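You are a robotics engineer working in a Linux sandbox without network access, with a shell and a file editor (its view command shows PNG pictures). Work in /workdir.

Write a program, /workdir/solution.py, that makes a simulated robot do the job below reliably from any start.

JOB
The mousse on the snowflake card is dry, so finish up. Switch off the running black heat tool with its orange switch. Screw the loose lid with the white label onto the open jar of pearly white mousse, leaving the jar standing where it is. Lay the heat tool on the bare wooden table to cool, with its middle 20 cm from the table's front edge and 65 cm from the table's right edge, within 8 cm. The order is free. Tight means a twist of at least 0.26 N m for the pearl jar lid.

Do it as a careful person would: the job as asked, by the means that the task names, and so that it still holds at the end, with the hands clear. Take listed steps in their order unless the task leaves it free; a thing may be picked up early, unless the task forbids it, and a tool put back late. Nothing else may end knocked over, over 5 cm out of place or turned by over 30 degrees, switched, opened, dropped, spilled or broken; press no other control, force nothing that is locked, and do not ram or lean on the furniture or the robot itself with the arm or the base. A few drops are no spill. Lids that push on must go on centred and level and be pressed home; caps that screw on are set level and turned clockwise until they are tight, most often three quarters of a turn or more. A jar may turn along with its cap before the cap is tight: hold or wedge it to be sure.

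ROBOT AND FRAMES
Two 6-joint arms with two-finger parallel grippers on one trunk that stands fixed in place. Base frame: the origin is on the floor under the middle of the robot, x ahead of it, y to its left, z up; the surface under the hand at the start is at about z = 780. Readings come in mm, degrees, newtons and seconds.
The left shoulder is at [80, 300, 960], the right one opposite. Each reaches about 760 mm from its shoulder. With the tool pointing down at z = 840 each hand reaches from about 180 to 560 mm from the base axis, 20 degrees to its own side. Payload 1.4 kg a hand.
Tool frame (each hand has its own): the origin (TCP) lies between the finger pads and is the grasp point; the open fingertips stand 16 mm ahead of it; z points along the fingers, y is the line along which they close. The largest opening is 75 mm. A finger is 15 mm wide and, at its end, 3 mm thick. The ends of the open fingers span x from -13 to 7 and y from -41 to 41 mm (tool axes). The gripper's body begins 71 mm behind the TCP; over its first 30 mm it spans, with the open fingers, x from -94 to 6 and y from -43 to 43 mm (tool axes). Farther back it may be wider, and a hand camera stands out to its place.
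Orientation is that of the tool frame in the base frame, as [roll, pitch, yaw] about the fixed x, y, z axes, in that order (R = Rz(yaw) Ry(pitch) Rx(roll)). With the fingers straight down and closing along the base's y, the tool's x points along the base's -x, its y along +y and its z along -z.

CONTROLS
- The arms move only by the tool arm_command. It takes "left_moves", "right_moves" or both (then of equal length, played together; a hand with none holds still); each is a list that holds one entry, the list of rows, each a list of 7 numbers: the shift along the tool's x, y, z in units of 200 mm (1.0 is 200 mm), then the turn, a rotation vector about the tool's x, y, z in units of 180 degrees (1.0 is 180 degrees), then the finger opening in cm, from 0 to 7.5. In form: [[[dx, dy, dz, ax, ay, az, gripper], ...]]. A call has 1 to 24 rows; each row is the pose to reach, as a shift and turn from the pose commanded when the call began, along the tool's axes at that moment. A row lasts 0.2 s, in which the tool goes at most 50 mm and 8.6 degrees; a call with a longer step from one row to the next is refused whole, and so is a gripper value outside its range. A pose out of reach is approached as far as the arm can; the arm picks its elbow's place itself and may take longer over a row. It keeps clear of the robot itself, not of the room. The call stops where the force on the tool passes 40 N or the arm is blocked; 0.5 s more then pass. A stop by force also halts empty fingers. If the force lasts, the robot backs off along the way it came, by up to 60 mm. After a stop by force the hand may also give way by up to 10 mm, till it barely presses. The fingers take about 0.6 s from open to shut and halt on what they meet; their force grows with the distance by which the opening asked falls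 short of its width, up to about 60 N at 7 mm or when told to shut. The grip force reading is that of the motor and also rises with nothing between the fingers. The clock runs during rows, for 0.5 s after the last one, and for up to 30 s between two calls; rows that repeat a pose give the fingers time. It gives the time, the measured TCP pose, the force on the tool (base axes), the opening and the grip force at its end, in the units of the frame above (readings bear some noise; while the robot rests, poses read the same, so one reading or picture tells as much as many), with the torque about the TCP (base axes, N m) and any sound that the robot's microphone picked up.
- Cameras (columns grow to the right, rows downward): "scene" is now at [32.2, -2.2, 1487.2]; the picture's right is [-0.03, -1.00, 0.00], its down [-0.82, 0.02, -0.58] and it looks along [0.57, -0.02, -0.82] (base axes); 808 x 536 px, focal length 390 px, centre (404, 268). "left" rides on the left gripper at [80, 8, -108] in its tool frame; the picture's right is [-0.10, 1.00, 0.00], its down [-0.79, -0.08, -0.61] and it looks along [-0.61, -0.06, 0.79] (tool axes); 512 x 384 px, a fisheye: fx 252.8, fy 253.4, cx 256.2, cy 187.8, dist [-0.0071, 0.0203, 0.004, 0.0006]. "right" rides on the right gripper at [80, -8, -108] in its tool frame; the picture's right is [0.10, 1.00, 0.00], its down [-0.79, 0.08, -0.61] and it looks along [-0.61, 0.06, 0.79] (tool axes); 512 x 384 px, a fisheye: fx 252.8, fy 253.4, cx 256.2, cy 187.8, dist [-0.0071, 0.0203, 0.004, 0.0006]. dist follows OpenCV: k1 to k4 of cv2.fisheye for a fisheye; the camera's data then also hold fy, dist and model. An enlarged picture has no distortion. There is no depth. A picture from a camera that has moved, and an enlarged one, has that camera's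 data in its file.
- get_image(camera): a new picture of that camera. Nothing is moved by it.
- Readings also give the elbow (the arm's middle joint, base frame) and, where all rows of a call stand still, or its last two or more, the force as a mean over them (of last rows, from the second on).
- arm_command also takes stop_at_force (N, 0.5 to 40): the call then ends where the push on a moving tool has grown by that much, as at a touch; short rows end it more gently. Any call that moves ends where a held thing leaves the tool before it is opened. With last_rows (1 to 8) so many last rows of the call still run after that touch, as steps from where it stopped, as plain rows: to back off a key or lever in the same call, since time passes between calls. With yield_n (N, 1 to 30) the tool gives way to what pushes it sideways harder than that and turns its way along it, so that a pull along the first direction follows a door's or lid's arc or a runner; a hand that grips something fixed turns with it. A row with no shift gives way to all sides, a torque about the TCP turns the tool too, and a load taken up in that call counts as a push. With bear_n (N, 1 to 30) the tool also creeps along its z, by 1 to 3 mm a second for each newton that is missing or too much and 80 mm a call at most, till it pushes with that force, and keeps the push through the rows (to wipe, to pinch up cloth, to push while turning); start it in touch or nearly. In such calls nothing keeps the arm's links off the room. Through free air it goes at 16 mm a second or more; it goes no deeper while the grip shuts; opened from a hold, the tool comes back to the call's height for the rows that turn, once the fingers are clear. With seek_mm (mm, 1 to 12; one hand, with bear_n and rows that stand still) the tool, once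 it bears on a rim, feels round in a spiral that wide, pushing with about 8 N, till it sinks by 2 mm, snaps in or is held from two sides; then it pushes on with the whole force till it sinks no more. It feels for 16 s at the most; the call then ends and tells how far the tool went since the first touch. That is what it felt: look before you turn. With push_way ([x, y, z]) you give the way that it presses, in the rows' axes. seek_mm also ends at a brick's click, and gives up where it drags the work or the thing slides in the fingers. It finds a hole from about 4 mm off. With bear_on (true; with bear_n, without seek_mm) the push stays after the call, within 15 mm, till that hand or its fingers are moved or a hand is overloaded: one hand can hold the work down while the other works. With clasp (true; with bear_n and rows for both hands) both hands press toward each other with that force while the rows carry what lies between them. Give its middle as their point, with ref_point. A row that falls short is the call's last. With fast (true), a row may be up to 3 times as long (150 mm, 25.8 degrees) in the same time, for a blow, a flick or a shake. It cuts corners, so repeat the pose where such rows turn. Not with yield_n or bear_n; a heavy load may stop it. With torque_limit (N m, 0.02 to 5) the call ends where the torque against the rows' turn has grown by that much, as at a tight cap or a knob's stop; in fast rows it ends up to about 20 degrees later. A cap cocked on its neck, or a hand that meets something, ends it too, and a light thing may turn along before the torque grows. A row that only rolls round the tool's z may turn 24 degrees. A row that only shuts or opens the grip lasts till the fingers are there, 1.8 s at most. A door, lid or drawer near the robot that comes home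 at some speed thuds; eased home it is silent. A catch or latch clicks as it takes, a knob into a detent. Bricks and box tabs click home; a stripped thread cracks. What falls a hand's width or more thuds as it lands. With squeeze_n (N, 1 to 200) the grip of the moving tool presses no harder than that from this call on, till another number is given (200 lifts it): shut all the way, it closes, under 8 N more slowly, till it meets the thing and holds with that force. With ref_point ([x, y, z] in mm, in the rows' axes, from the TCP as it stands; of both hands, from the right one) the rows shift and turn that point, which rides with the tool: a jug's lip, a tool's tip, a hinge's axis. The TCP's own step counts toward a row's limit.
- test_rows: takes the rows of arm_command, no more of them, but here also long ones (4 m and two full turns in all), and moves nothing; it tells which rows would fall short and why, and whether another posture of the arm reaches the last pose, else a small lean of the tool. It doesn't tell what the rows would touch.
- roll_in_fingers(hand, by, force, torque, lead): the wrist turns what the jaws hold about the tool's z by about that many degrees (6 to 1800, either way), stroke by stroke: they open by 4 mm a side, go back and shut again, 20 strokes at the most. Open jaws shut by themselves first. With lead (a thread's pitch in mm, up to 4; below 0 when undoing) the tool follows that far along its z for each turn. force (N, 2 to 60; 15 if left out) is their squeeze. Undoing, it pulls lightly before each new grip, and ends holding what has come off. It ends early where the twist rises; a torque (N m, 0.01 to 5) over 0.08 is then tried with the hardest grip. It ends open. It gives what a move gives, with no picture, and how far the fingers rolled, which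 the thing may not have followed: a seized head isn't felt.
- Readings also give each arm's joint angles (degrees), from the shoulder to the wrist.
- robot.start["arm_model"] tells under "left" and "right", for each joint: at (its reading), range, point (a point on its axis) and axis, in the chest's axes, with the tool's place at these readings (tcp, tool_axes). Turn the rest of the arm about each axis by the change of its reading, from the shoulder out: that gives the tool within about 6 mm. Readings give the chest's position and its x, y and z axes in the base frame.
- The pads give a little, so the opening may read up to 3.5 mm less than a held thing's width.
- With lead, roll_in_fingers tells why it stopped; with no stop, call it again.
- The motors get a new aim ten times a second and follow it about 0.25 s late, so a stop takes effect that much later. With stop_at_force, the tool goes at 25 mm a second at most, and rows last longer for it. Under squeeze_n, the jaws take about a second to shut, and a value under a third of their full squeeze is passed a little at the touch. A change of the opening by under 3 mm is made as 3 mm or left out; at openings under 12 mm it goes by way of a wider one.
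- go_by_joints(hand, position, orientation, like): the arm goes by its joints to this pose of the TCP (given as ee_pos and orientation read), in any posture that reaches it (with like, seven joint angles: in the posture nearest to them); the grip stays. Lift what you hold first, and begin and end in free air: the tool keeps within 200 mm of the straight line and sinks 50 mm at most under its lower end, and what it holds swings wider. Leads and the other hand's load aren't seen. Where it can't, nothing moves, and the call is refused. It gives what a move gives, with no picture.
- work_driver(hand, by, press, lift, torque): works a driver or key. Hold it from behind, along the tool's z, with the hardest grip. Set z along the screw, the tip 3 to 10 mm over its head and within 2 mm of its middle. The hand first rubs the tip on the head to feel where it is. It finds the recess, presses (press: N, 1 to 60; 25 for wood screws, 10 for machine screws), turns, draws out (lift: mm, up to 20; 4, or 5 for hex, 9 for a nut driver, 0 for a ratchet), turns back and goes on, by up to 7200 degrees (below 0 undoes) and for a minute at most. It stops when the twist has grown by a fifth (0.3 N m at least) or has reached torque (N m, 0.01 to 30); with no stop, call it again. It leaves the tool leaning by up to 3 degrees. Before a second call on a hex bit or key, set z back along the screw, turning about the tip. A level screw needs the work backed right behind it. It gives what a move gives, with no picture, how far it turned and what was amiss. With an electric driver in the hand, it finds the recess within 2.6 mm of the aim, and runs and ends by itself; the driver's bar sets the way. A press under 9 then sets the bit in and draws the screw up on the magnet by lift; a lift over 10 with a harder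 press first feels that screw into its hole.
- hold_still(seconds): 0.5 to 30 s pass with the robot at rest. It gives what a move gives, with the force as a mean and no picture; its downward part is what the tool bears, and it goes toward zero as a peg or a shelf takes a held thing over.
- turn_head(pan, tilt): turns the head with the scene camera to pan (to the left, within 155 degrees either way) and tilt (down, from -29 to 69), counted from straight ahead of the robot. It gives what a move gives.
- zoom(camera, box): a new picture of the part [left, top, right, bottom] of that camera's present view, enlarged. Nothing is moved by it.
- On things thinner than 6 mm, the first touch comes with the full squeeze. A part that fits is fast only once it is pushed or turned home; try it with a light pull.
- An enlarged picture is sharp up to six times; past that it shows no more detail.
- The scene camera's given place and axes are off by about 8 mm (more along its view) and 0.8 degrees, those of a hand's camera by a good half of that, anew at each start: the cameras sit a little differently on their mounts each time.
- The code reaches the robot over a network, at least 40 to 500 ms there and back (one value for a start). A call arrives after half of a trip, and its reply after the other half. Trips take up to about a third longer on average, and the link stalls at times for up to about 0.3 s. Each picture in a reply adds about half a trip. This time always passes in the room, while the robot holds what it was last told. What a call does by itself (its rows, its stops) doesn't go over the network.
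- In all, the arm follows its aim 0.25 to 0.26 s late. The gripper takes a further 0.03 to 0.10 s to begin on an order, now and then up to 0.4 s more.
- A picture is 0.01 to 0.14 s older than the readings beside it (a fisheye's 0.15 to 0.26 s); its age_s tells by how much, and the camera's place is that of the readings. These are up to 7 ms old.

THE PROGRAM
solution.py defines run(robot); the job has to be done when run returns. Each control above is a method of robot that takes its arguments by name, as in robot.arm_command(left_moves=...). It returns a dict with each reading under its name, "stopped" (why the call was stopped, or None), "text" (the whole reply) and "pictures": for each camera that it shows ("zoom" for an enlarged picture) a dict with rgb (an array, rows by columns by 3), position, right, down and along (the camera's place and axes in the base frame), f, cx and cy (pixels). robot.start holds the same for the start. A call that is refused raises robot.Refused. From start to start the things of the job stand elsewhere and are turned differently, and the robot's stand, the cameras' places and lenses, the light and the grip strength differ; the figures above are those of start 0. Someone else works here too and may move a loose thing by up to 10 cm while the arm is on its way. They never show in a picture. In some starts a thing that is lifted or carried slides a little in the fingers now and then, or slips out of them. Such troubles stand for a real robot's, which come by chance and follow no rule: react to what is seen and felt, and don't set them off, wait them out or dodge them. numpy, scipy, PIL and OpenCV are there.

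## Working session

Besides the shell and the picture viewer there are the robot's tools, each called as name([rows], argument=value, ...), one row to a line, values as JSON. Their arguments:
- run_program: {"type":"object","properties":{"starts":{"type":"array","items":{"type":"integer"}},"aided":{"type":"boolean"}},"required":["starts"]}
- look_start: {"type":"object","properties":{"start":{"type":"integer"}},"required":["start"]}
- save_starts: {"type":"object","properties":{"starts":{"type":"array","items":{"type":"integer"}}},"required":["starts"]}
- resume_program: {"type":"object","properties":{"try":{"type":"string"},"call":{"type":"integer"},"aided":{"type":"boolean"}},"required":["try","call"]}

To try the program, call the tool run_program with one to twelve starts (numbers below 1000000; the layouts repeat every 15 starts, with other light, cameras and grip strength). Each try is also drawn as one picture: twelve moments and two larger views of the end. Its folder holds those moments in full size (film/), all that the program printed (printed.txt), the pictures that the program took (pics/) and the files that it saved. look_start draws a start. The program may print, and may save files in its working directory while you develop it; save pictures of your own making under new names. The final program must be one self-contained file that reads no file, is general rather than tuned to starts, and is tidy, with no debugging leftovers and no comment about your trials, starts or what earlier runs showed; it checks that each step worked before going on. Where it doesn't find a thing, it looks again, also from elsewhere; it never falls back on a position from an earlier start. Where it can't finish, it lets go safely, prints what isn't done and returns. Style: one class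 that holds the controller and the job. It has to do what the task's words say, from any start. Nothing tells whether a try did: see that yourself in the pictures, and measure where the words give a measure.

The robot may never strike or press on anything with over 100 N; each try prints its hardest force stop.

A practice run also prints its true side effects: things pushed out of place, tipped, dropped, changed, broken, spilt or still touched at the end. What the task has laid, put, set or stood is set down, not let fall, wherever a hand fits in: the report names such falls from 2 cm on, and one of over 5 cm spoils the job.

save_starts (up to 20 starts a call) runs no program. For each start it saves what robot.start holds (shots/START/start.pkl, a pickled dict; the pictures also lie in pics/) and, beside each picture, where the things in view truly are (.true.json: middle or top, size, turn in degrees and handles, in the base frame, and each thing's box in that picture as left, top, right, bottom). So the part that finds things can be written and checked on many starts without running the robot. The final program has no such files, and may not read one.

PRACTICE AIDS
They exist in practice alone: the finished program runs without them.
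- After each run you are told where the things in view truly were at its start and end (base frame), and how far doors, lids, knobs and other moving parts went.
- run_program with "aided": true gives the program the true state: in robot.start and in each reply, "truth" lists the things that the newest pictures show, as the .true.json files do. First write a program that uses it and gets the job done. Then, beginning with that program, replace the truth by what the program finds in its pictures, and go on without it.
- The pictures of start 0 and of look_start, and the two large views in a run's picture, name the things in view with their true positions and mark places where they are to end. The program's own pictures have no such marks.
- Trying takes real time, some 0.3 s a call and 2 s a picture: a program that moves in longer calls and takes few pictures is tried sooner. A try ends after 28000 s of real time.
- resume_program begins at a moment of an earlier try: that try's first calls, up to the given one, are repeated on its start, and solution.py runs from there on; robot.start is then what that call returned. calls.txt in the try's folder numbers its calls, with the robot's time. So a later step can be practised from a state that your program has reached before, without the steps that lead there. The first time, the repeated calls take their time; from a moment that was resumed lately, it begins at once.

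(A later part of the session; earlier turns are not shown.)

```bash
cd /workdir && cat src/02_vision.py src/03_tool.py
```

```text
class Lid(NamedTuple):
    """The lid as seen: the middle of its label and the label's normal."""
    top: np.ndarray
    up: np.ndarray


def flat_view(pic, origin, u, v, us, vs):
    """The picture resampled on a plane: rows run along u, columns along v."""
    pixels = project(pic, origin + us[:, None, None] * u + vs[None, :, None] * v).astype(np.float32) - 0.5
    return cv2.remap(pic["rgb"], pixels[..., 0], pixels[..., 1], cv2.INTER_LINEAR).astype(np.float32)


def edge_place(profile, places):
    """Where a profile falls most steeply, to a fraction of a step."""
    slope = -gaussian_filter1d(profile, 1.5, order=1, mode="nearest")
    weight = np.clip(slope - 0.5 * slope.max(), 0, None)
    return weight @ places / (weight.sum() + 1e-9)


def find_fingertip(pic, p, R, side, opening):
    """The inner front corner of a fingertip as it appears in the tool's frame, or None."""
    step = 0.125
    xs, ys = np.arange(-20, 30, step), np.arange(-18, 22, step)
    flat = flat_view(pic, p + R @ [TIP[0], side * opening / 2, TIP[2]], R[:, 0], side * R[:, 1], xs, ys)[..., 0]
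    x, y = np.meshgrid(np.arange(-8, 4, step), np.arange(-4, 11, step), indexing="ij")
    finger = (x < 0) & (y > 0) & (y < 3.5 - 0.7 * x)
    fit = cv2.matchTemplate(flat, (~finger).astype(np.float32), cv2.TM_CCOEFF_NORMED)
    i, k = np.array(np.unravel_index(fit.argmax(), fit.shape)) + [64, 32]
    if fit.max() < 0.85:
        return None
    across = edge_place(flat[i - 56:i - 16, k - 16:k + 16].mean(0), ys[k - 16:k + 16])
    ahead = edge_place(-flat[i - 16:i + 16, k + 14:k + 22].mean(1), xs[i - 16:i + 16])
    return TIP + [ahead, side * (across + opening / 2), 0.0]


def circle_axes(normal):
    a = unit(np.cross(Y, normal))
    return a, np.cross(normal, a)


def level_view(pic, near, normal, reach, step):
    """The logarithm of a square flat view round a point, so that contrasts don't depend on the light."""
    grid = np.arange(-int(reach / step), int(reach / step) + 1) * step
    return np.log(flat_view(pic, near, *circle_axes(normal), grid, grid) + 10)


def match_ring(pic, image, near, normal, step, zones, depths=(0.0,)):
    """Search a level view for a ring pattern, as it would look at these depths behind the view's plane.

    Gives each depth's contrast and centre, the best first.
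    """
    eye, (a, b) = np.asarray(pic["position"], float), circle_axes(normal)
    half = int(1.2 * zones[-1][1] / step)
    found = []
    for depth in depths:
        scale = 1 + depth / ((eye - near) @ normal)
        r = np.hypot(*np.mgrid[-half:half + 1, -half:half + 1]) * step * scale
        rings = [((r > inner) & (r < outer), weight) for inner, outer, weight in zones]
        pattern = sum(ring * weight / max(ring.sum(), 1) for ring, weight in rings)
        fit = cv2.matchTemplate(image, pattern.astype(np.float32), cv2.TM_CCORR)
        along, across = (np.array(np.unravel_index(fit.argmax(), fit.shape)) - len(fit) // 2) * step
        found.append((fit.max(), eye + (near + along * a + across * b - eye) * scale))
    return sorted(found, key=lambda entry: -entry[0])


def fit_label(pic, centre, normal):
    """Refine centre and normal of the lid's round label from its outline; None where it doesn't fit."""
    grey = gaussian_filter(pic["rgb"].astype(np.float32).mean(2), 0.8)
    angles = np.linspace(0, 2 * np.pi, 240, endpoint=False)[:, None]
    for span in (3.0, 2.0, 1.0):
        a, b = circle_axes(normal)
        spokes, radii = np.cos(angles) * a + np.sin(angles) * b, LABEL_RADIUS + np.linspace(-span, span, 61)
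        values = sample(grey, project(pic, centre + spokes[:, None] * radii[:, None]))
        slope = -gaussian_filter1d(values, 2, axis=1, order=1, mode="nearest")
        peak, at = slope.max(1), slope.argmax(1)
        weight = np.clip(slope - 0.5 * peak[:, None], 0, None) * (np.abs(np.arange(61) - at[:, None]) < 15)
        clear = (peak > 0.35 * np.percentile(peak, 80)) & (at > 2) & (at < 58)
        if clear.mean() < 0.4:
            return None
        pixels = project(pic, centre + spokes * (weight @ radii / (weight.sum(1) + 1e-9))[:, None])[clear]

        def tilted(x):
            return unit(normal + (x[3] * a + x[4] * b) / 30)

        def misfit(x):
            return np.linalg.norm(on_plane(pic, pixels, x[:3], tilted(x)) - x[:3], axis=1) - LABEL_RADIUS

        fit = least_squares(misfit, np.r_[centre, 0, 0], loss="cauchy", f_scale=0.1)
        centre, normal = fit.x[:3], tilted(fit.x)
    return Lid(centre, normal) if np.sum(np.abs(fit.fun) < 0.25) > 0.55 * len(angles) else None


def find_label(pic, near, normal=Z, least=0.4):
    """The lid, whose label is expected near a point and is so much whiter than its border at least; or None."""
    for reach in (52, 70, 100, 170):
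        flat = whiteness(level_view(pic, near, normal, reach, 0.5))
        for contrast, centre in match_ring(pic, flat, near, normal, 0.5, LABEL_ZONES, np.arange(-32, 21, 4))[:4]:
            found = fit_label(pic, centre, normal) if contrast > least else None
            if found is not None:
                return found
    return None


def whiteness(flat):
    return flat.min(2)


def greyness(flat):
    """How far the colours of a level view depart from wood toward grey."""
    blue = flat[..., 2] - flat[..., :2].mean(2)
    return (blue - np.percentile(blue, 15)).clip(0, 0.28)


def find_rim(pic, near, normal=Z):
    """Centre of the jar's mouth, which is expected near a point; or None."""
    flat = greyness(level_view(pic, near, normal, 100, 1.0))
    contrast, near = match_ring(pic, flat, near, normal, 1.0, MOUSSE_ZONES)[0]
    if contrast < 0.08:
        return None
    flat = level_view(pic, near, normal, 55, 0.25)[..., 2]
    flat = np.minimum(flat, np.percentile(flat, 99))
    contrast, centre = match_ring(pic, flat, near, normal, 0.25, RIM_ZONES, np.arange(-14, 14.5, 0.7))[0]
    return centre if contrast > 0.1 else None


class HeatTool(NamedTuple):
    """The heat tool as seen: centre and axes (x to the nozzle, z to the rocker) of its orange ring."""
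    centre: np.ndarray
    frame: np.ndarray
    rocker_angle: float
    running: bool

    def at(self, point):
        return self.centre + point @ self.frame.T


def heat_tool_candidates(pic):
    """Places in a wide picture where something orange lies on something black, the likeliest first."""
    xs, ys, height = np.arange(200.0, 900, 2), np.arange(-600.0, 600, 2), TABLE_Z + 2 * TOOL_RADIUS + 8
    flat = flat_view(pic, height * Z, X, Y, xs, ys)
    red, green, blue = np.moveaxis(np.log(flat + 10), -1, 0)
    colour = gaussian_filter(np.minimum(red - green, 2 * (green - blue)).clip(0, 0.7), 2.5)
    round_about = gaussian_filter(np.log(flat.max(2) + 10), 9)
    return peaks(colour * (np.percentile(round_about, 90) - round_about).clip(0, 1.0), xs, ys, height, 4)


def orange_outlines(pic):
    """The outlines of the orange patches of a picture, in pixels."""
    rgb = gaussian_filter(pic["rgb"].astype(np.float32), (0.8, 0.8, 0))
    red, green, blue = np.moveaxis(np.log(rgb + 10), -1, 0)
    strength = (rgb[..., 0] - rgb[..., 2]) * ((red - green > 0.26) & (red - blue > 0.48))
    mask = strength > np.maximum(0.5 * cv2.dilate(strength, np.ones((7, 7))), 12)
    mask = cv2.resize(mask.astype(np.float32), None, fx=2, fy=2) > 0.45
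    outlines = cv2.findContours(mask.astype(np.uint8), cv2.RETR_EXTERNAL, cv2.CHAIN_APPROX_NONE)[0]
    return [(line[::len(line) // 200 + 1, 0] + 0.5) / 2 for line in outlines if cv2.contourArea(line) > 200]


def distances_to_lines(points, starts, ends):
    step, offset = ends - starts, points[:, None] - starts
    along = ((offset * step).sum(2) / ((step ** 2).sum(1) + 1e-9)).clip(0, 1)
    return np.linalg.norm(offset - along[..., None] * step, axis=2).min(1)


def fit_heat_tool(pic, ring, rocker, centre, yaw, doubt):
    """Fit the heat tool to the outlines of its ring and rocker; the height of centre is known within doubt."""
    eye, angles = np.asarray(pic["position"], float), np.radians(np.arange(-180, 181, 6))
    spokes = np.stack([0 * angles, np.sin(angles), np.cos(angles)], 1)
    scale = np.linalg.norm(eye - centre) / pic["f"]

    def pose(x):
        return x[:3], turn(Z, x[3]) @ turn(Y, x[4]) @ turn(X, x[5])

    def misfit(x, soft):
        (c, R), tipped = pose(x), turn(Y, x[6])
        facing = (spokes[:-1] + spokes[1:]) @ R.T @ (eye - c) > 2 * RING_RADIUS - 16
        edges = np.array([project(pic, c + (RING_RADIUS * spokes + s * RING_WIDTH / 2 * X) @ R.T) for s in (1, -1)])
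        top = ROCKER * [[1, 1, 1], [1, -1, 1], [-1, -1, 1], [-1, 1, 1]] @ tipped.T
        box = project(pic, c + (PIVOT + np.vstack([top, top - np.outer(top[:, 2] - 1, tipped @ Z)])) @ R.T)
        hull = box[cv2.convexHull(box.astype(np.float32), returnPoints=False)[:, 0]]
        off = np.r_[distances_to_lines(ring, np.vstack(edges[:, :-1][:, facing]), np.vstack(edges[:, 1:][:, facing])),
                    distances_to_lines(rocker, hull, np.roll(hull, 1, 0))] * scale
        priors = (c[2] - centre[2]) / doubt, x[4] / 2, x[5] / 10, x[6] / ROCKER_ON - 0.5
        return np.r_[np.sqrt(np.log1p((off / soft) ** 2)), priors]

    guess, x = np.r_[centre, yaw, 0, 0, ROCKER_ON / 2], np.zeros(7)
    for soft in (6.0, 1.5, 0.5):
        x = least_squares(lambda change: misfit(guess + change, soft), x, max_nfev=40).x
    strayed, x = np.linalg.norm(x[:4]) > 55, guess + x
    close = misfit(x, 0.9)[:-4] < 0.83
    if strayed or min(close[:len(ring)].mean(), close[len(ring):].mean()) < 0.55:
        return None
    return HeatTool(*pose(x), x[6], lamp_lit(pic, *pose(x)))


def find_heat_tool(pic, height, doubt):
    """The heat tool, whose axis is expected at this height within doubt; or None."""
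    outlines = orange_outlines(pic)
    shapes = [on_plane(pic, outline, (height + PIVOT[2] + 2) * Z) for outline in outlines]
    sizes = [sorted(cv2.minAreaRect(shape[:, :2].astype(np.float32))[1]) for shape in shapes]
    for i, k in itertools.permutations(range(len(outlines)), 2):
        middle = shapes[i].mean(0)
        gaps = np.linalg.norm(shapes[k] - middle, axis=1)
        if 8 < sizes[i][0] < 28 and 14 < sizes[i][1] < 60 and sizes[k][1] > 28 and 7 < gaps.min() < 42:
            ahead = unit(middle - shapes[k][gaps < gaps.min() + 3].mean(0))
            centre = middle - PIVOT[0] * ahead - (PIVOT[2] + 2) * Z
            found = fit_heat_tool(pic, outlines[k], outlines[i], centre, heading(ahead), doubt)
            if found is not None:
                return found
    return None


def lamp_lit(pic, centre, frame):
    """Whether the heat tool's pilot lamp shines."""
    grid = np.arange(-4, 4.1, 0.25)
    flat = gaussian_filter(flat_view(pic, centre + frame @ LAMP, frame[:, 0], frame[:, 1], grid, grid)[..., 1], 3)
    return flat.max() > 170
```

```bash
cd /workdir && cat src/04_scene.py src/10_arm.py
```

```text
def peaks(score, xs, ys, height, count):
    """The places of the highest separate peaks of a map."""
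    places = []
    for _ in range(count):
        i, k = np.unravel_index(score.argmax(), score.shape)
        places.append(np.array([xs[i], ys[k], height]))
        score = np.where(np.hypot(xs[:, None] - xs[i], ys - ys[k]) < 55, -np.inf, score)
    return places


def disc_candidates(pic, height, measure, inner, outer):
    """Places in a wide picture where measure is higher within inner than all round at outer, the likeliest first."""
    xs, ys = np.arange(130.0, 720, 2), np.arange(-500.0, 500, 2)
    image = measure(np.log(flat_view(pic, height * Z, X, Y, xs, ys) + 10))
    i, k = np.mgrid[-25:26, -25:26] * 2.0
    r, sector = np.hypot(i, k), np.floor(np.arctan2(k, i) / np.pi * 4) % 8

    def mean_over(area):
        return cv2.filter2D(image, -1, (area / area.sum()).astype(np.float32))

    steps = [mean_over((sector == n) & (r < inner)) - mean_over((sector == n) & (np.abs(r - outer) < 3))
             for n in range(8)]
    return peaks(np.sort(steps, 0)[:5].mean(0), xs, ys, height, 4)


def find_table_corner(pic):
    """The table's front right corner and the table's axes (away from the robot, to the left, up), or None."""
    step, found = 4.0, []
    us, vs = np.arange(0.0, 1150, step), np.arange(-1250.0, 0, step)
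    for yaw in range(-15, 16):
        axes = turn(Z, yaw)
        flat = np.log(flat_view(pic, TABLE_Z * Z, axes[:, 0], axes[:, 1], us, vs) + 10)
        off = flat - np.median(flat[(us > 280) & (us < 420)][:, vs > -220], axis=(0, 1))
        wood = np.exp(-(off[..., 1].clip(None, 0) / 0.35) ** 2 - ((off[..., 0] - off[..., 2]) / 0.16) ** 2)
        front = gaussian_filter1d(wood, 1.5, axis=0, order=1).clip(0)[:, vs > -750].mean(1) * (us < 400)
        right = gaussian_filter1d(wood, 1.5, axis=1, order=1).clip(0)[us > us[front.argmax()]].mean(0) * (vs < -450)
        corner = axes @ [us[front.argmax()], vs[right.argmax()], TABLE_Z]
        found.append((front.max() + right.max(), min(front.max(), right.max()), corner, axes))
    _, weakest, corner, axes = max(found, key=lambda entry: entry[0])
    return (corner, axes) if weakest > 0.025 else None


def clearance_map(pic, middle, ignored):
    """A function that tells how far points near middle lie from anything but bare wood and thin cord.

    What hides the table within a tool's radius of the ignored points doesn't count.
    """
    step = 2.0
    grid = np.arange(-360, 361, step)

    def cells(points):
        return ((points - middle)[..., 1::-1] - grid[0]) / step

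    flat = np.log(gaussian_filter(flat_view(pic, middle, X, Y, grid, grid), (1, 1, 0)) + 10)
    warmth, near = flat[..., 0] - flat[..., 2], np.abs(grid) < 120
    taken = (warmth < np.percentile(warmth[near][:, near], 70) - 0.2).astype(np.uint8)
    hidden = np.zeros_like(taken)
    cv2.polylines(hidden, [cells(on_plane(pic, project(pic, ignored), middle)).astype(np.int32)], False, 1,
                  int(2 * (TOOL_RADIUS + 10) / step))
    taken = taken[tuple(distance_transform_edt(hidden, return_distances=False, return_indices=True))]
    taken = cv2.morphologyEx(taken, cv2.MORPH_OPEN, cv2.getStructuringElement(cv2.MORPH_ELLIPSE, (9, 9)))
    room = distance_transform_edt(1 - taken) * step
    return lambda points: sample(room, cells(points) + 0.5)


class CraftJob:
    def __init__(self, robot):
        self.robot = robot
        self.state = dict(robot.start)
        self.views = dict(robot.start["pictures"])
        self.chain = {hand: self.read_chain(hand) for hand in ("left", "right")}
        self.slack = {hand: np.zeros(6) for hand in self.chain}
        self.grip = {hand: OPEN for hand in self.chain}
        self.aim = {hand: self.joints(hand) for hand in self.chain}
        self.mounts = {hand: self.read_mount(hand) for hand in self.chain}
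        self.calibrated = set()
        self.goal = self.room = self.jar = None
        self.seated, self.torques = False, []

    # ---------------------------------------------------------------- kinematics

    def read_chain(self, hand):
        model, chest = self.state["arm_model"][hand], np.array(self.state["chest position"])
        chain = {key: np.array(model[key], float)[JOINTS] for key in ("at", "range", "point", "axis")}
        chain.update(point=chain["point"] + chest, axis=unit(chain["axis"]), tcp=np.array(model["tcp"]) + chest,
                     tool=Rotation.from_matrix(np.array(model["tool_axes"]).T).as_matrix())
        return chain

    def read_mount(self, hand):
        (p, R), pic = self.pose(hand), self.views[hand]
        return (pic["position"] - p) @ R, R.T @ camera_axes(pic)

    def forward(self, hand, q):
        """Tool pose and Jacobian at these joint angles."""
        chain, R, t, axes, points = self.chain[hand], np.eye(3), np.zeros(3), [], []
        for axis, point, angle in zip(chain["axis"], chain["point"], np.radians(q - chain["at"])):
            axes.append(R @ axis)
            points.append(R @ point + t)
            step = cv2.Rodrigues(axis * angle)[0]
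            t, R = t + R @ (point - step @ point), R @ step
        p = R @ chain["tcp"] + t
        return p, R @ chain["tool"], np.vstack([np.cross(axes, p - np.array(points)).T, 200 * np.array(axes).T])

    def inverse(self, hand, p, R, q):
        """Joint angles near q for this pose, and by how much they miss it."""
        for _ in range(40):
            p_now, R_now, J = self.forward(hand, q)
            error = np.r_[p - p_now, 200 * np.radians(rotvec(R @ R_now.T))]
            if np.linalg.norm(error) < 0.01:
                break
            step = np.degrees(np.linalg.solve(J.T @ J + 4 * np.eye(6), J.T @ error))
            q = q + step / max(1.0, np.abs(step).max() / 15)
        return q, np.linalg.norm(error)

    def reaches(self, hand, p, R, elbow=28.0):
        chain = self.chain[hand]
        q, miss = self.inverse(hand, p, R, chain["at"])
        inside = np.all((q > chain["range"][:, 0] + 4) & (q < chain["range"][:, 1] - 4))
        return miss < 0.5 and inside and q[2] > elbow

    def pose(self, hand):
        return (np.array(self.state[hand + "_ee_pos"], float),
                Rotation.from_euler("xyz", self.state[hand + "_orientation"], degrees=True).as_matrix())

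    def joints(self, hand):
        return self.inverse(hand, *self.pose(hand), np.array(self.state[hand + "_joint angles"])[JOINTS])[0]

    def width(self, hand):
        return self.state[hand + "_grip_width"]

    def force(self, hand):
        return np.array(self.state.get(hand + "_mean force", self.state[hand + "_wrist_force"]), float)

    def torque(self, hand):
        return np.array(self.state[hand + "_torque"], float)

    def azimuth(self, hand, point):
        """The heading of a point from the axis round which the arm swings."""
        return heading(point - self.chain[hand]["point"][0])

    # ---------------------------------------------------------------- motion

    def take(self, reply):
        self.state = {**{key: value for key, value in self.state.items() if "mean force" not in key}, **reply}
        return reply

    def moves(self, hand, steps):
        """The rows of a call. Each step is a shift in mm and a turn in degrees, in the tool's axes."""
        return {hand + "_moves": [[[*(np.asarray(shift) / 200).tolist(), *(np.asarray(angle) / 180).tolist(),
                                    float(self.grip[hand])] for shift, angle in steps]]}

    def send(self, hand, steps, **options):
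        return self.take(self.robot.arm_command(**self.moves(hand, steps), **options))

    def steps(self, hand, start, aims):
        p0, R0, _ = self.forward(hand, start)
        return [((p - p0) @ R0, rotvec(R0.T @ R)) for p, R, _ in (self.forward(hand, aim) for aim in aims)]

    def allows(self, hand, aims):
        """Whether the robot would take these aims; it refuses those that lie too near its own body."""
        moves = self.moves(hand, self.steps(hand, self.aim[hand], aims))
        return "fall short" not in self.robot.test_rows(**moves)["text"]

    def steer(self, hand, start, aims, rest):
        """Send the joints' aims on from start through aims, in steps that a row can take; a stop is a mishap."""
        path = [start]
        for aim in aims + aims[-1:] * rest:
            shift, angle = np.linalg.norm(self.steps(hand, path[-1], [aim])[0], axis=1)
            path += list(np.linspace(path[-1], aim, int(max(shift / 40, angle / 7.7)) + 2)[1:])
        for first in range(0, len(path) - 1, 24):
            start, *part = path[first:first + 25]
            stopped = self.send(hand, self.steps(hand, start, part))["stopped"]
            q = self.joints(hand)
            self.aim[hand] = self.strained(hand, q, -self.force(hand), -1000 * self.torque(hand)) if stopped else part[-1]
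            self.slack[hand] = np.clip(self.aim[hand] - q, -DEAD_BAND, DEAD_BAND)
            if stopped:
                raise Mishap(f"the {hand} hand was stopped: {stopped}")

    def follow(self, hand, poses):
        """Lead the tool through poses, aiming each joint ahead by its dead band."""
        for first in range(0, len(poses), 22):
            q, slack, aims = self.joints(hand), self.slack[hand], []
            start = q + slack
            for p, R in poses[first:first + 22]:
                ahead = self.inverse(hand, p, R, q)[0]
                q, slack = ahead, np.clip(slack + 12 * (ahead - q), -DEAD_BAND, DEAD_BAND)
                aims.append(q + slack)
            self.steer(hand, start, aims, 1)

    def strained(self, hand, q, force, torque):
        """The aims by which the soft joints, standing at q, make the tool exert a force and a torque (N mm)."""
        return q + np.degrees(self.forward(hand, q)[2].T @ np.r_[force, torque / 200] / 1000 / STIFFNESS)

    def bear(self, hand, poses, forces, point):
        """Lead the tool through poses while a point of it exerts these forces."""
        q, aims = self.joints(hand), []
        for (p, R), force in zip(poses, forces):
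            q = self.inverse(hand, p, R, q)[0]
            aims.append(self.strained(hand, q, force, np.cross(R @ point, force)))
        if not self.allows(hand, aims):
            raise Cramped(f"the {hand} arm has no room to push")
        self.steer(hand, self.aim[hand], aims, 3)

    def relax(self, hand):
        """End a push by drawing the joints' aims back to where the joints are."""
        q = self.joints(hand)
        if np.any(np.abs(self.aim[hand] - q) > DEAD_BAND + 1.0):
            self.steer(hand, self.aim[hand], list(np.linspace(self.aim[hand], q, 5)[1:]), 3)

    def move(self, hand, p, R=None, pace=25.0):
        """Go straight to a pose, at most pace mm a row."""
        p0, R0 = self.pose(hand)
        angle = np.zeros(3) if R is None else rotvec(R @ R0.T)
        count = int(max(np.linalg.norm(p - p0) / pace, np.linalg.norm(angle) / 6.0)) + 1
        shares = np.arange(1, count + 1) / count
        self.follow(hand, [(p0 + s * (p - p0), turn(angle, s) @ R0) for s in shares])

    def settle(self, hand, p, R, within=1.0, pace=25.0):
        """Go to a pose and correct till the readings agree with it."""
        for _ in range(4):
            self.move(hand, p, R, pace)
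            p_now, R_now = self.pose(hand)
            if np.linalg.norm(p - p_now) < within and np.linalg.norm(rotvec(R @ R_now.T)) < max(within, 0.7):
                break

    def set_grip(self, hand, opening, **options):
        self.grip[hand] = opening
        self.send(hand, [(np.zeros(3), np.zeros(3))] * 2, **options)
        return self.width(hand)

    # ---------------------------------------------------------------- pictures

    def view(self, camera):
        """The data of a camera as it now stands."""
        if camera == "scene":
            return self.views[camera]
        (p, R), (place, axes) = self.pose(camera), self.mounts[camera]
        right, down, along = (R @ axes).T
        return {**self.views[camera], "position": p + R @ place, "right": right, "down": down, "along": along}

    def turn_head(self, pan, tilt):
        self.take(self.robot.turn_head(pan=float(pan), tilt=float(tilt)))
        return self.survey()

    def survey(self):
        self.views["scene"] = self.robot.get_image(camera="scene")["pictures"]["scene"]
        return self.views["scene"]

    def zoom(self, camera, point, radius):
        """An enlarged picture of what lies within radius of a point."""
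        view = self.view(camera)
        rows, columns = view["rgb"].shape[:2]
        half = min(view["f"] * np.arctan(radius / np.linalg.norm(point - view["position"])), rows / 2 - 1)
        u, v = np.clip(project(view, point), half, [columns - half, rows - half])
        box = [int(round(edge)) for edge in (u - half, v - half, u + half, v + half)]
        return self.robot.zoom(camera=camera, box=box)["pictures"]["zoom"]
```

```bash
cd /workdir && cat src/20_cal.py src/30_tool.py src/50_job.py
```

```text
    def close_up(self, camera, point, radius):
        """An enlarged picture, with the camera's place corrected."""
        return {**self.zoom(camera, point, radius), "position": self.view(camera)["position"]}

    def calibrate(self, hand):
        """Correct the place of a hand's camera by where it sees the fingertips."""
        for spot in ([270, 330, 880], [250, 240, 870], [300, 380, 870], [330, 270, 890]):
            if hand in self.calibrated:
                return
            self.move(hand, on_side(hand, spot), pointing(0))
            p, R = self.pose(hand)
            pic = self.close_up(hand, p + R @ TIP, 62)
            tips = [find_fingertip(pic, p, R, finger, self.width(hand)) for finger in (1, -1)]
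            if tips[0] is not None and tips[1] is not None:
                place, axes = self.mounts[hand]
                corrected = TIP - self.width(hand) / (tips[0][1] - tips[1][1]) * (np.mean(tips, 0) - place)
                if np.linalg.norm(corrected - place) < 20 and abs(tips[0][0] - tips[1][0]) < 2.5:
                    self.mounts[hand] = corrected, axes
                    self.calibrated.add(hand)

    def wide_views(self):
        """Wide pictures of the table, one after the other: from the head, then from the hands."""
        for pan in (0, -25, 25):
            yield "scene", self.turn_head(pan, 55)
        for hand in ("right", "left"):
            self.move(hand, on_side(hand, [380, 170, 1000]), pointing(-25 if hand == "left" else 25, 15))
            yield hand, self.robot.get_image(camera=hand)["pictures"][hand]
            self.park(hand)

    def spot(self, name, candidates, radius, recognise):
        """Enlarge the candidates of one wide view after the other till the thing is recognised."""
        for camera, pic in self.wide_views():
            for place in candidates(pic):
                found = recognise(self.close_up(camera, place, radius), place)
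                if found is not None:
                    return found
        raise Unfinished(f"{name} is not to be seen")

    def park(self, hand):
        """Raise a hand and draw it back to its own side, out of the head camera's way."""
        p, R = self.pose(hand)
        parked = on_side(hand, PARKED)
        if np.linalg.norm(p - parked) > 15:
            if p[2] < 880:
                self.move(hand, p - R[:, 2] * min((885 - p[2]) / -R[2, 2], 110), R, pace=15)
            self.move(hand, parked, pointing(0))

    def set_down(self, hand):
        """Lower the hand till what it holds rests on something, and ease off."""
        lags = []
        p, R = self.pose(hand)
        while len(lags) < (2 if p[2] < TABLE_Z + 42 else 4) and p[2] > TABLE_Z:
            self.move(hand, p - 6 * Z, R, pace=2.5)
            lag = 6 - (p[2] - self.pose(hand)[0][2])
            lags = lags + [lag] if lag > 3.5 else []
            p, R = self.pose(hand)
        self.send(hand, [(0.8 * sum(lags) * R[2], np.zeros(3))] * 2)

    def holds(self, hand):
        return self.grip[hand] == 0 and self.width(hand) > 30

    def let_go(self, hand):
        """Set down whatever a hand holds, open it and park it."""
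        self.relax(hand)
        if self.holds(hand):
            self.set_down(hand)
        if self.grip[hand] != OPEN:
            self.set_grip(hand, OPEN)
        self.park(hand)

    # ---------------------------------------------------------------- the heat tool

    def spot_heat_tool(self):
        return self.spot("the heat tool", heat_tool_candidates, 75,
                         lambda pic, _: find_heat_tool(pic, TABLE_Z + TOOL_RADIUS + 3, 4))

    def handy_yaw(self, point, direction):
        """The heading of a line, taken the way round that suits the right arm at this point."""
        azimuth = self.azimuth("right", point)
        return azimuth + (heading(direction) - azimuth + 90) % 180 - 90

    def waist_pose(self, tool, away):
        """The right hand's pose that straddles the heat tool, leaning as far as reach demands."""
        target = tool.at(WAIST)
        for lean in range(34, 52, 2):
            R = pointing(self.handy_yaw(target, tool.frame[:, 0]), lean)
            if self.reaches("right", target, R, 46):
                return target + away * unit(Z - R[:, 2]), R
        raise Unfinished("the heat tool is out of reach")

    def rocker_pose(self, tool, away):
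        """The right hand's pose that has one fingertip flat on each end of the rocker."""
        R = tilting(Z, tool.frame[:, 2]) @ pointing(self.handy_yaw(tool.centre, tool.frame[:, 1]))
        R = turn(tool.frame[:, 1], -2.0 * np.sign(tool.rocker_angle)) @ R
        p = tool.at(ROCKER_TOP + away * Z) - R @ FINGER_END
        if not self.reaches("right", p, R):
            raise Unfinished("the switch is out of reach")
        return p, R

    def look_at_heat_tool(self, tool):
        for radius in (55, 130):
            found = find_heat_tool(self.close_up("right", tool.at(PIVOT / 2), radius), tool.centre[2], 20)
            if found is not None:
                return found
        raise Mishap("the hand's camera doesn't show the heat tool")

    def home_in(self, tool, pose, distances):
        """Come nearer to a pose at the heat tool by steps, following the tool with the hand's camera."""
        for away in distances:
            for _ in range(3):
                self.settle("right", *pose(tool, away), within=away / 12)
                before, tool = tool, self.look_at_heat_tool(tool)
                if np.linalg.norm(tool.centre - before.centre) < away / 4:
                    break
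        return tool

    def level_rocker(self, tool, push):
        """Press the rocker into its middle position; the second fingertip keeps it from going beyond."""
        self.settle("right", *self.rocker_pose(tool, 6), within=1.0, pace=5)
        p, R = self.rocker_pose(tool, 1.5)
        way = -tool.frame @ turn(Y, 6.0 * np.sign(tool.rocker_angle)) @ Z
        self.bear("right", [(p, R)] * 2, np.outer([1.0, 2.0], way), FINGER_END)
        self.bear("right", [(p, R)] * 5, np.outer(np.linspace(2, push, 6)[1:], way), FINGER_END)
        self.bear("right", [(p, R)] * 5, np.outer(np.linspace(push, 0, 6)[1:], way), FINGER_END)
        self.move("right", *self.rocker_pose(tool, 22), pace=8)

    def switch_off(self):
        """One go at switching the heat tool off; True if it is seen to be off."""
        tool = self.spot_heat_tool()
        if not tool.running:
            return True
        self.calibrate("right")
        self.move("right", *self.rocker_pose(tool, 80))
        self.set_grip("right", 1.4)
        tool = self.home_in(tool, self.rocker_pose, (50,))
        for push in (12, 16, 21, 26, 32):
            tool = self.home_in(tool, self.rocker_pose, (22,))
            if not tool.running:
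                break
            self.level_rocker(tool, push)
        self.let_go("right")
        return False

    def find_goal(self):
        """The place on the table where the heat tool's middle belongs."""
        for pan, tilt in ((-45, 48), (-60, 42), (-30, 55)):
            found = find_table_corner(self.turn_head(pan, tilt))
            if found is not None:
                return found[0] + found[1] @ GOAL_FROM_CORNER
        raise Unfinished("the table's edges are not to be seen")

    def choose_bed(self, frame, R):
        """The place near the goal, and the turn of the heat tool, that leave the most bare wood round it."""
        beds = []
        for angle in range(-90, 91, 6):
            turned = turn(Z, angle)
            if all(self.reaches("right", self.goal + turned @ frame @ (WAIST - TOOL_MIDDLE) + height * Z, turned @ R)
                   for height in (20, 90)):
                for shift in itertools.product(range(-24, 25, 8), range(-24, 25, 8), (0,)):
                    gaps = self.room(self.goal + shift + (TOOL_PARTS - TOOL_MIDDLE) @ (turned @ frame).T) - TOOL_GIRTHS
                    cost = np.sum((65 - gaps).clip(0) ** 2) + np.sum(np.square(shift)) + 2 * abs(angle)
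                    beds.append((cost, self.goal + shift, angle))
        if not beds:
            raise Unfinished("the heat tool's place is out of reach")
        return min(beds, key=lambda bed: bed[0])[1:]

    def carry_heat_tool(self, spotted):
        """Take the heat tool by its waist, raise its nozzle off the card first, carry it low and set it down."""
        self.move("right", *self.waist_pose(spotted, 120))
        tool = self.home_in(spotted, self.waist_pose, (85, 45))
        p, R = self.waist_pose(tool, 0)
        middle = tool.at(TOOL_MIDDLE)
        bed, angle = self.choose_bed(tool.frame, R)
        unmoved = np.linalg.norm(tool.centre - spotted.centre) < 35
        shift = (bed - (spotted.at(TOOL_MIDDLE) if unmoved else middle)) * [1, 1, 0]
        self.settle("right", p, R, within=2.5, pace=8)
        if abs(self.set_grip("right", 0, squeeze_n=SQUEEZE) - 2 * TOOL_RADIUS) > 6:
            raise Mishap("the fingers missed the heat tool")
        (p, R), heel = self.pose("right"), tool.at(HEEL)

        def carried(share, pitch, lift):
            raised, turned = turn(tool.frame[:, 1], -pitch), turn(Z, share * angle)
            return (middle + share * shift + lift * Z + turned @ (heel + raised @ (p - heel) - middle),
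                    turned @ raised @ R)

        self.bear("right", [carried(0, pitch, 0) for pitch in (1, 2.5, 4, 5.5)],
                  np.outer([0.4, 0.7, 1, 1], TOOL_WEIGHT * Z), (middle - p) @ R)
        self.settle("right", *carried(0, 6, 16), within=5, pace=4)
        shares = np.linspace(0, 1, int(max(np.linalg.norm(shift) / 12, abs(angle) / 3)) + 2)[1:]
        self.follow("right", [carried(share, 6, 16) for share in shares])
        self.move("right", *carried(1, 1.5, 6), pace=4)
        self.let_go("right")

    def lay_heat_tool(self):
        """One go at laying the heat tool in its place; True if it is seen to lie there."""
        if self.goal is None:
            self.goal = self.find_goal()
        tool = self.spot_heat_tool()
        if np.linalg.norm((tool.at(TOOL_MIDDLE) - self.goal)[:2]) < 48 and self.room is not None:
            if np.all(self.room(tool.at(TOOL_PARTS)) > TOOL_GIRTHS):
                return True
        self.room = clearance_map(self.turn_head(-15, 58), self.goal, tool.at(TOOL_PARTS[:-1]))
        self.calibrate("right")
        self.carry_heat_tool(tool)
        return False

    # ---------------------------------------------------------------- the job

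    def clear_hands(self):
        for hand in self.chain:
            for _ in range(3):
                try:
                    self.let_go(hand)
                    break
                except (Mishap, self.robot.Refused) as trouble:
                    print(f"While clearing the {hand} hand: {trouble}")

    def attempt(self, step):
        """Repeat a step till it is seen to be done; False if that can't be reached."""
        for _ in range(8):
            try:
                if step():
                    return True
            except (Mishap, Unfinished, self.robot.Refused) as trouble:
                print(f"Trouble: {trouble}")
                self.clear_hands()
                if isinstance(trouble, Unfinished):
                    break
        return False

    def run(self):
        """The switch is within easy reach only once the tool is laid. A second round checks that all still holds."""
        steps = {"laying the heat tool in its place": self.lay_heat_tool,
                 "switching the heat tool off": self.switch_off,
                 "screwing the lid on tight": self.close_jar}
        self.clear_hands()
        for _ in range(2):
            undone = [name for name, step in steps.items() if not self.attempt(step)]
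        print("Not done: " + "; ".join(undone) if undone else "The job is done.")
```

```bash
cd /workdir && cat src/40_lid.py; cat dev/dbg.py dev/e10.py dev/mk.sh dev/ed.py
```

```text
    # ---------------------------------------------------------------- the lid

    def spot_lid(self):
        height = TABLE_Z + (JAR_HEIGHT + 5 if self.seated else LID_HEIGHT)

        def recognise(pic, place):
            lid = find_label(pic, place, least=0.6)
            return None if lid is None else Lid(on_plane(pic, project(pic, lid.top), place), Z)

        return self.spot("the lid", lambda pic: disc_candidates(pic, height, whiteness, 26, 33), 75, recognise)

    def spot_jar(self, lid):
        def candidates(pic):
            places = disc_candidates(pic, TABLE_Z + JAR_HEIGHT, greyness, 28, 46)
            return [place for place in places if np.linalg.norm(place - lid.top) > 50]

        def recognise(pic, place):
            rim = find_rim(pic, place)
            return None if rim is None else on_plane(pic, project(pic, rim), place)

        return self.spot("the open jar", candidates, 75, recognise)

    def lies_on_jar(self, lid):
        return self.jar is not None and np.linalg.norm((lid.top - self.jar)[:2]) < 55

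    @staticmethod
    def lid_pose(lid, grasp, beyond, above):
        """The hand's pose whose pads stand so far beyond and above the middle of the lid's label.

        A grasp is the hand's yaw and lean.
        """
        level = tilting(Z, lid.up)
        R = level @ pointing(*grasp)
        return lid.top + level @ turn(Z, grasp[0]) @ [beyond, 0, above] - R @ PAD, R

    def reaches_lid(self, hand, lid, grasp, elbow):
        return all(self.reaches(hand, *self.lid_pose(lid, grasp, *where), elbow) for where in ((0, -5), (22, 35)))

    def choose_grasp(self, lid):
        """The hand that carries the lid and its grasp: the fingers clear of the jar, the elbow well bent."""
        fingers = np.array([[beyond, side, 0] for beyond in (-8, 20, 46) for side in (-42, 42)])
        grasps = []
        for hand, angle, lean in itertools.product(self.chain, range(-90, 91, 15), (LID_LEAN, 18, 26)):
            if all(self.reaches_lid(hand, Lid(top, Z), (self.azimuth(hand, top) + angle, lean), 42)
                   for top in (lid.top, self.jar)):
                yaw = self.azimuth(hand, lid.top) + angle
                gap = np.linalg.norm((lid.top + fingers @ turn(Z, yaw).T - self.jar)[:, :2], axis=1).min()
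                crowding = 0 if self.lies_on_jar(lid) else max(JAR_RADIUS + 25 - gap, 0) ** 2
                stretch = np.linalg.norm((self.jar + lid.top) / 2 - self.chain[hand]["point"][0])
                grasps.append((crowding + stretch + abs(angle) + 10 * lean, hand, (yaw, lean)))
        if not grasps:
            raise Unfinished("no hand reaches both the lid and the jar")
        return min(grasps)[1:]

    def in_hand(self, hand, lid):
        """A lid in the tool's frame."""
        p, R = self.pose(hand)
        return Lid((lid.top - p) @ R, lid.up @ R)

    def in_base(self, hand, held):
        p, R = self.pose(hand)
        return Lid(p + R @ held.top, R @ held.up)

    def look_at_lid(self, hand, lid):
        for radius in (58, 190):
            found = find_label(self.close_up(hand, lid.top, radius), *lid)
            if found is not None:
                return found
        raise Mishap("the hand's camera doesn't show the lid")

    def grasp_lid(self, hand, lid, grasp):
        """The lid is barely narrower than the open fingers: go down past its middle, slide back to it and shut.

        Gives the lid as it lay, and as it is held.
        """
        for above, within in ((22, 3.0), (-4.5, 1.5)):
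            for _ in range(3):
                self.settle(hand, *self.lid_pose(lid, grasp, 22, above), within=within, pace=10)
                before, lid = lid, self.look_at_lid(hand, lid)
                shift = np.linalg.norm(lid.top - before.top)
                if shift > 8 * within:
                    raise Mishap("the lid has moved")
                if shift < 1.5 * within:
                    break
        self.settle(hand, *self.lid_pose(lid, grasp, 0, -4.5), within=1.5, pace=4)
        if abs(self.set_grip(hand, 0, squeeze_n=SQUEEZE) - 2 * LID_RADIUS + 1.5) > 3:
            raise Mishap("the fingers missed the lid")
        return lid, self.in_hand(hand, self.look_at_lid(hand, lid))

    def release_lid(self, hand, held):
        """Open the fingers, slide them off the lid and raise them; gives where the lid is left."""
        lid, (p, R) = self.in_base(hand, held), self.pose(hand)
        away = unit(np.cross(R[:, 1], lid.up))
        self.set_grip(hand, OPEN)
        self.move(hand, p + 16 * away + 4 * lid.up, R, pace=5)
        self.move(hand, p + 22 * away + 30 * lid.up, R, pace=10)
        return lid

    def look_at_mouth(self, hand, held, level, offset):
        """Find the held lid and the jar's mouth in one picture.

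        Gives how the lid is held, and its underside's offset from the mouth (expected as given) or None.
        """
        lid, frame = self.in_base(hand, held), tilting(Z, level)
        rim = lid.top - frame @ (offset + LID_HEIGHT * Z)
        pic = self.close_up(hand, (lid.top + rim) / 2, 48 + np.linalg.norm(lid.top - rim) / 2)
        lid, rim = find_label(pic, *lid), find_rim(pic, rim, level)
        if lid is None or not self.holds(hand):
            raise Mishap("the lid has slipped")
        return self.in_hand(hand, lid), None if rim is None else (lid.top - rim) @ frame - LID_HEIGHT * Z

    @staticmethod
    def carrying(held, level, grasp, seat, beyond, above, tilt=HOOK_TILT):
        """The hand's pose that holds the lid so far beyond and above its seat, with its near edge low by tilt."""
        R = pointing(*grasp)
        R = turn(R[:, 1], -tilt) @ tilting(R @ held.up, level) @ R
        return seat + turn(Z, grasp[0]) @ [beyond, 0, above] - R @ held.top, R

    def find_seat(self, hand, held, level, grasp, seat):
        """Look from over the jar for the seat: the middle of the label when the lid lies on the jar's rim.

        Gives how the lid is held and the seat, both anew.
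        """
        near, far = (20, 58), (36, 76)
        where = near
        for _ in range(5):
            self.settle(hand, *self.carrying(held, level, grasp, seat, *where), within=4, pace=12)
            held, offset = self.look_at_mouth(hand, held, level, self.in_base(hand, held).top - seat)
            if offset is None and where == far:
                break
            if offset is not None:
                before, seat = seat, self.in_base(hand, held).top - offset
                if where == near and np.linalg.norm(seat - before) < 6:
                    return held, seat
            where = far if offset is None else near
        raise Mishap("the hand's camera doesn't show the jar's mouth")

    def press_lid(self, hand, held, angle, pushes, level=None):
        """Turn the lid clockwise from where it is while bearing down on it; gives the torque against the turn.

        The readings err mostly at the wrist, so the push is aimed plumb through the lid's axis at that height.
        """
        lid = self.in_base(hand, held)
        level = lid.up if level is None else level
        R = tilting(lid.up, level) @ self.pose(hand)[1]
        turns = [(a / 360 * THREAD_PITCH, turn(level, -a) @ R) for a in np.linspace(0, angle, len(pushes) + 1)[1:]]
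        self.bear(hand, [(lid.top - sunk * level - turned @ held.top, turned) for sunk, turned in turns],
                  -np.outer(pushes, Z), held.top + WRIST * held.up)
        return self.torque(hand) @ self.in_base(hand, held).up

    def hook_lid(self, hand, held, level, grasp, seat, sweep):
        """Feel for the rim short of the seat with the lid's near edge low, move on, level the lid and turn it in.

        The low edge meets the jar's neck and centres it in the lid. True if the lid has sunk over the neck.
        """
        def pose(*where):
            return self.carrying(held, level, grasp, seat, *where)

        def height():
            return (self.in_base(hand, held).top - seat)[2]

        short = -sweep - 6
        self.move(hand, *pose(short, 24), pace=12)
        self.settle(hand, *pose(short, 11), within=1.5, pace=5)
        self.move(hand, *pose(short, -5), pace=3)
        self.bear(hand, [pose(short, height())], [-3 * level], held.top)
        rim = height()
        self.relax(hand)
        if -9 < rim < 3.5:
            self.follow(hand, [pose(beyond, rim + 1) for beyond in np.linspace(short, sweep, 9)[1:]])
            self.follow(hand, [pose(sweep + 2 * s, rim + 1 - 7 * s, HOOK_TILT * (1 - s)) for s in np.arange(1, 7) / 6])
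            self.press_lid(hand, held, 0, [4, 8], level)
            if height() > rim - 13:
                with contextlib.suppress(Mishap):  # A lid that snaps down stops the call.
                    self.press_lid(hand, held, 20, [14] * 4, level)
                self.press_lid(hand, held, 0, [9, 4, 0])
                if rim - 12 < height() < rim - 2.2:
                    return True
            self.relax(hand)
        self.move(hand, self.pose(hand)[0] + 22 * Z, pace=8)
        return False

    def set_lid_on(self, spotted):
        """Carry the lid low to the jar and start it on the thread; where that fails, set it down again."""
        hand, grasp = self.choose_grasp(spotted)
        self.calibrate(hand)
        self.move(hand, *self.lid_pose(spotted, grasp, 22, 70))
        lid, held = self.grasp_lid(hand, self.look_at_lid(hand, spotted), grasp)
        swung = self.azimuth(hand, self.jar) - self.azimuth(hand, lid.top)
        level, seat = Z, self.jar + LID_HEIGHT * Z
        if angle_between(lid.up, Z) < 7 and not self.lies_on_jar(lid):
            level = turn(Z, swung) @ lid.up
            seat += lid.top - spotted.top if np.linalg.norm(lid.top - spotted.top) < 22 else 0
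        (p, R), grasp = self.pose(hand), (grasp[0] + swung, grasp[1])
        retreat = np.r_[p[:2], seat[2] + 22], R
        self.settle(hand, *retreat, within=5, pace=8)
        try:
            held, seat = self.find_seat(hand, held, level, grasp, seat)
            for sweep in (5, 9, 12):
                self.seated = True  # Till the open mouth is seen again, the lid may have caught.
                if self.hook_lid(hand, held, level, grasp, seat, sweep):
                    break
                held, seat = self.find_seat(hand, held, level, grasp, seat)
                self.seated = False
            else:
                raise Mishap("the lid doesn't go over the jar's neck")
        except Mishap:
            if self.holds(hand):
                retreat = self.carrying(held, level, grasp, seat, 0, 22, 0) if self.seated else retreat
                self.relax(hand)
                self.move(hand, np.r_[self.pose(hand)[0][:2], retreat[0][2]], pace=8)
                self.move(hand, *retreat, pace=12)
            raise
        self.release_lid(hand, held)
        self.park(hand)

    def stroke_yaws(self, hand, lid):
        """The longest run of yaws, in the order of turning, at which a hand can take the lid and bear down on it."""
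        azimuth, runs = self.azimuth(hand, lid.top), [[]]
        nearer = Lid(lid.top - 12 * X, lid.up)

        def aim(yaw, above, push):
            q = self.inverse(hand, *self.lid_pose(nearer, (yaw, LID_LEAN), 0, above), self.chain[hand]["at"])[0]
            return self.strained(hand, q, -push * lid.up, np.zeros(3))

        for yaw in azimuth + np.arange(105, -106, -15):
            path = [aim(azimuth, 20, 0)] + [aim(yaw, -12, push) for push in np.linspace(0, LID_PUSH + 5, 5)]
            if self.reaches_lid(hand, lid, (yaw, LID_LEAN), 20) and self.allows(hand, path):
                runs[-1].append(yaw)
            else:
                runs.append([])
        return max(runs, key=len)

    def swing(self, hand, lid, yaw):
        """Turn the open hand above the lid, the way round that its last joint allows."""
        azimuth = self.azimuth(hand, lid.top)
        start = azimuth + (heading(-self.pose(hand)[1][:, 0]) - azimuth + 180) % 360 - 180
        poses = [self.lid_pose(lid, (a, LID_LEAN), 22, 28) for a in np.linspace(start, yaw, int(abs(yaw - start) / 7) + 2)]
        self.move(hand, *poses[0])
        self.follow(hand, poses[1:])

    def twists(self):
        """The torques felt against the lid's turn, beyond that of the freely running thread."""
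        return np.array(self.torques) - np.median(self.torques[:10] or [0.0])

    def lid_is_tight(self):
        return np.sum(self.twists() > TIGHT) >= 4

    def lid_needs_turning(self):
        """False once the lid is tight, and also where the jar only turns along or the thread never ends."""
        return not self.lid_is_tight() and np.sum(self.twists() > SEAL_TWIST) < 24 and len(self.torques) < 56

    def turn_lid(self, hand, held):
        """One stroke, in short steps once the seal is felt. The push keeps the jar from turning along."""
        push, twist = LID_PUSH - 3, 0.0
        for pushes in (np.linspace(8, push, 5), [push]):
            self.press_lid(hand, held, 0, pushes)
        while self.lid_needs_turning():
            (p, R), angle = self.pose(hand), 15 if twist < SEAL_TWIST else 5
            push = min(push + 0.7 * (LID_PUSH - self.force(hand)[2]), LID_PUSH + 10)
            if not self.reaches(hand, p, turn(Z, -angle) @ R, 20):
                break
            try:
                self.torques.append(self.press_lid(hand, held, angle, [push] * 3))
            except Cramped:
                break
            twist = self.twists()[-1]
        self.press_lid(hand, held, -8 * max(twist, 0), np.linspace(push, 0, 6)[1:])

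    def screw_lid(self, lid):
        """Turn the lid stroke by stroke till it is tight, with the hand that has the most room for it."""
        def room(side):
            stretch = np.linalg.norm(lid.top - self.chain[side]["point"][0])
            return min(len(self.stroke_yaws(side, lid)), 8) - stretch / 40

        hand = max(self.chain, key=room)
        self.calibrate(hand)
        self.move(hand, *self.lid_pose(lid, (self.azimuth(hand, lid.top), LID_LEAN), 22, 50))
        for _ in range(12):
            lid = self.look_at_lid(hand, lid)
            if lid.top[2] < TABLE_Z + LID_HEIGHT + 11:
                self.seated, self.jar = False, None
                raise Mishap("the lid lies on the table")
            yaws = self.stroke_yaws(hand, lid)
            if not yaws:
                raise Unfinished("no hand has room to turn the lid")
            self.swing(hand, lid, yaws[0])
            held = self.grasp_lid(hand, lid, (yaws[0], LID_LEAN))[1]
            self.turn_lid(hand, held)
            lid = self.release_lid(hand, held)
            if not self.lid_needs_turning():
                self.seated = np.sum(self.twists() > SEAL_TWIST) > 3
                break
        self.swing(hand, lid, self.azimuth(hand, lid.top))
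        self.park(hand)

    def close_jar(self):
        """One go at closing the jar; True if the lid was felt to be tight and is seen on the jar."""
        lid = self.spot_lid()
        if not self.seated:
            if not self.lies_on_jar(lid):
                self.jar = self.spot_jar(lid)
            self.torques = []
            self.set_lid_on(lid)
        elif self.lid_needs_turning():
            self.jar = np.r_[lid.top[:2], TABLE_Z + JAR_HEIGHT]
            self.screw_lid(lid)
        elif not self.lid_is_tight():
            raise Unfinished("the jar turns along before the lid is tight")
        else:
            return True
        return False

import pickle
np.set_printoptions(precision=1, suppress=True, linewidth=200)
class Dev(CraftJob):
    def __init__(s, robot):
        pics = robot.start.setdefault('pictures', {})
        for c in ('scene', 'left', 'right'):
            if c not in pics: pics[c] = robot.get_image(camera=c)['pictures'][c]
        s.truth = {}; s.data = []; super().__init__(robot); s.note(robot.start); s.verbose = False; s.loud = True
    def note(s, rep):
        t = rep.get('truth')
        if t:
            for x in (t['things'] if isinstance(t, dict) else t): s.truth[x['name']] = x
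    def take(s, rep):
        s.note(rep); return super().take(rep)
    def T(s, n): return np.array(s.truth[n]['centre'], float)
    def tr(s, *names):
        out = []
        for n in names:
            t = s.truth.get(n)
            if t: out.append(f"{n.split()[-1]} {[int(v) for v in t['centre']]} {t.get('yaw', t.get('now'))} {t.get('tilt', '')}")
        return ' '.join(out)
    def show(s, h, tag='', *names):
        l = s.state
        print(tag, h[0], 't', l['clock'], s.pose(h)[0], 'F', s.force(h), 'T', np.round(np.array(l[h+'_torque'])*100), 'w', l[h+'_grip_width'], s.tr(*names), l['stopped'] or '')
    def keep(s, tag, pic, **kw):
        s.data.append(dict(tag=tag, pic=pic, poses={h: s.pose(h) for h in s.chain}, width={h: s.width(h) for h in s.chain}, truth=dict(s.truth), **kw)); return pic
    def close_up(s, camera, point, radius):
        import sys
        return s.keep(sys._getframe(1).f_code.co_name, super().close_up(camera, point, radius), point=point, camera=camera)
    def turn_head(s, pan, tilt):
        return s.keep(f'head{pan}', super().turn_head(pan, tilt))
    def set_grip(s, hand, *a, **k):
        w = super().set_grip(hand, *a, **k)
        if s.loud: s.show(hand, 'grip', *(('heat tool', 'wire stand') if s.jar is None else ('pearl jar lid', 'pearl mousse jar')))
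        return w
    def steer(s, hand, *a, **k):
        import sys
        try: super().steer(hand, *a, **k)
        finally:
            f = sys._getframe(1); names = []
            while f and f.f_code.co_name != 'run': names.append(f.f_code.co_name); f = f.f_back
            if s.verbose and s.verbose(names):
                s.show(hand, '/'.join(n for n in names[::-1] if n not in ('follow', 'move'))[-24:], *(('heat tool', 'heat tool switch', 'wire stand') if s.jar is None else ('pearl jar lid', 'pearl mousse jar')))
    def dump(s): pickle.dump(s.data, open('data.pkl', 'wb'))
    def look_at_lid(s, hand, lid):
        t = super().look_at_lid(hand, lid)
        if s.loud: print('    lid', t.top, np.degrees(t.up[:2]), 'rel', s.in_hand(hand, t).top)
        return t
    def look_at_mouth(s, hand, *a):
        h, m = super().look_at_mouth(hand, *a)
        if s.loud: print('    offset', m, 'true', s.T('pearl jar lid') - s.T('pearl mousse jar') - [0, 0, 21.75] if s.truth else '', 'held', h.top, np.degrees(h.up[:2]))
        return h, m
    def look_at_heat_tool(s, tool):
        t = super().look_at_heat_tool(tool); p, R = s.pose('right')
        if s.loud: print('    tool', t.centre, Rotation.from_matrix(t.frame).as_euler('ZYX', degrees=True), round(t.rocker_angle, 1), t.running, 'end', (p + R @ FINGER_END - t.centre) @ t.frame); return t
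    def press_lid(s, hand, held, angle, pushes, level=None):
        t = super().press_lid(hand, held, angle, pushes, level)
        if s.loud: s.show(hand, f'p{angle:.0f} {t:.2f} up {np.degrees(s.in_base(hand, held).up[:2])}', 'pearl jar lid', 'pearl mousse jar')
        return t
    def in_base(s, hand, held):
        import sys
        f = sys._getframe(1)
        if f.f_code.co_name == 'height' and s.truth and s.state['clock'] != getattr(s, 'last', 0):
            s.last = s.state['clock']; a = unit(np.cross(s.pose(hand)[1][:, 1], Z)); F = np.c_[a, np.cross(Z, a), Z]
            print('      true', (s.T('pearl jar lid') - s.T('pearl mousse jar') - [0, 0, 21.75]) @ F, 'tilts', s.truth['pearl jar lid'].get('tilt'), s.truth['pearl mousse jar'].get('tilt'), 'jar', s.T('pearl mousse jar')[:2], 'F', s.force(hand) @ F, 'read', (super().in_base(hand, held).top - f.f_locals['seat']) @ F)
        return super().in_base(hand, held)
    def choose_grasp(s, lid):
        g = super().choose_grasp(lid); print('   grasp', g[0], np.array(g[1])); return g
def run(robot):
    j = Dev(robot); j.verbose = lambda n: 'relax' in n or 'level_rocker' in n or ('carry_heat_tool' in n and 'home_in' not in n and 'park' not in n and 'set_down' not in n)
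    import contextlib, io
    out = io.StringIO()
    try:
        with contextlib.redirect_stdout(out): j.run()
    finally:
        open('log.txt', 'w').write(out.getvalue()); j.dump()
        print('\n'.join(l for l in out.getvalue().splitlines() if l.startswith(('Trouble', 'While', 'Not', 'The', '   sunk', '   grasp'))), np.round(100 * j.twists()[-6:]), len(j.torques))
#!/bin/bash
cd /workdir; cat src/[0-8]*.py dev/dbg.py "$@" > solution.py; python3 -m py_compile solution.py
def sub(f, a, b):
    s=open(f).read(); assert s.count(a)==1,(f,a,s.count(a)); open(f,'w').write(s.replace(a,b))
def between(f, a, b, new):
    s=open(f).read(); i=s.index(a); k=s.index(b,i) if b else len(s); open(f,'w').write(s[:i]+new+s[k:])
```

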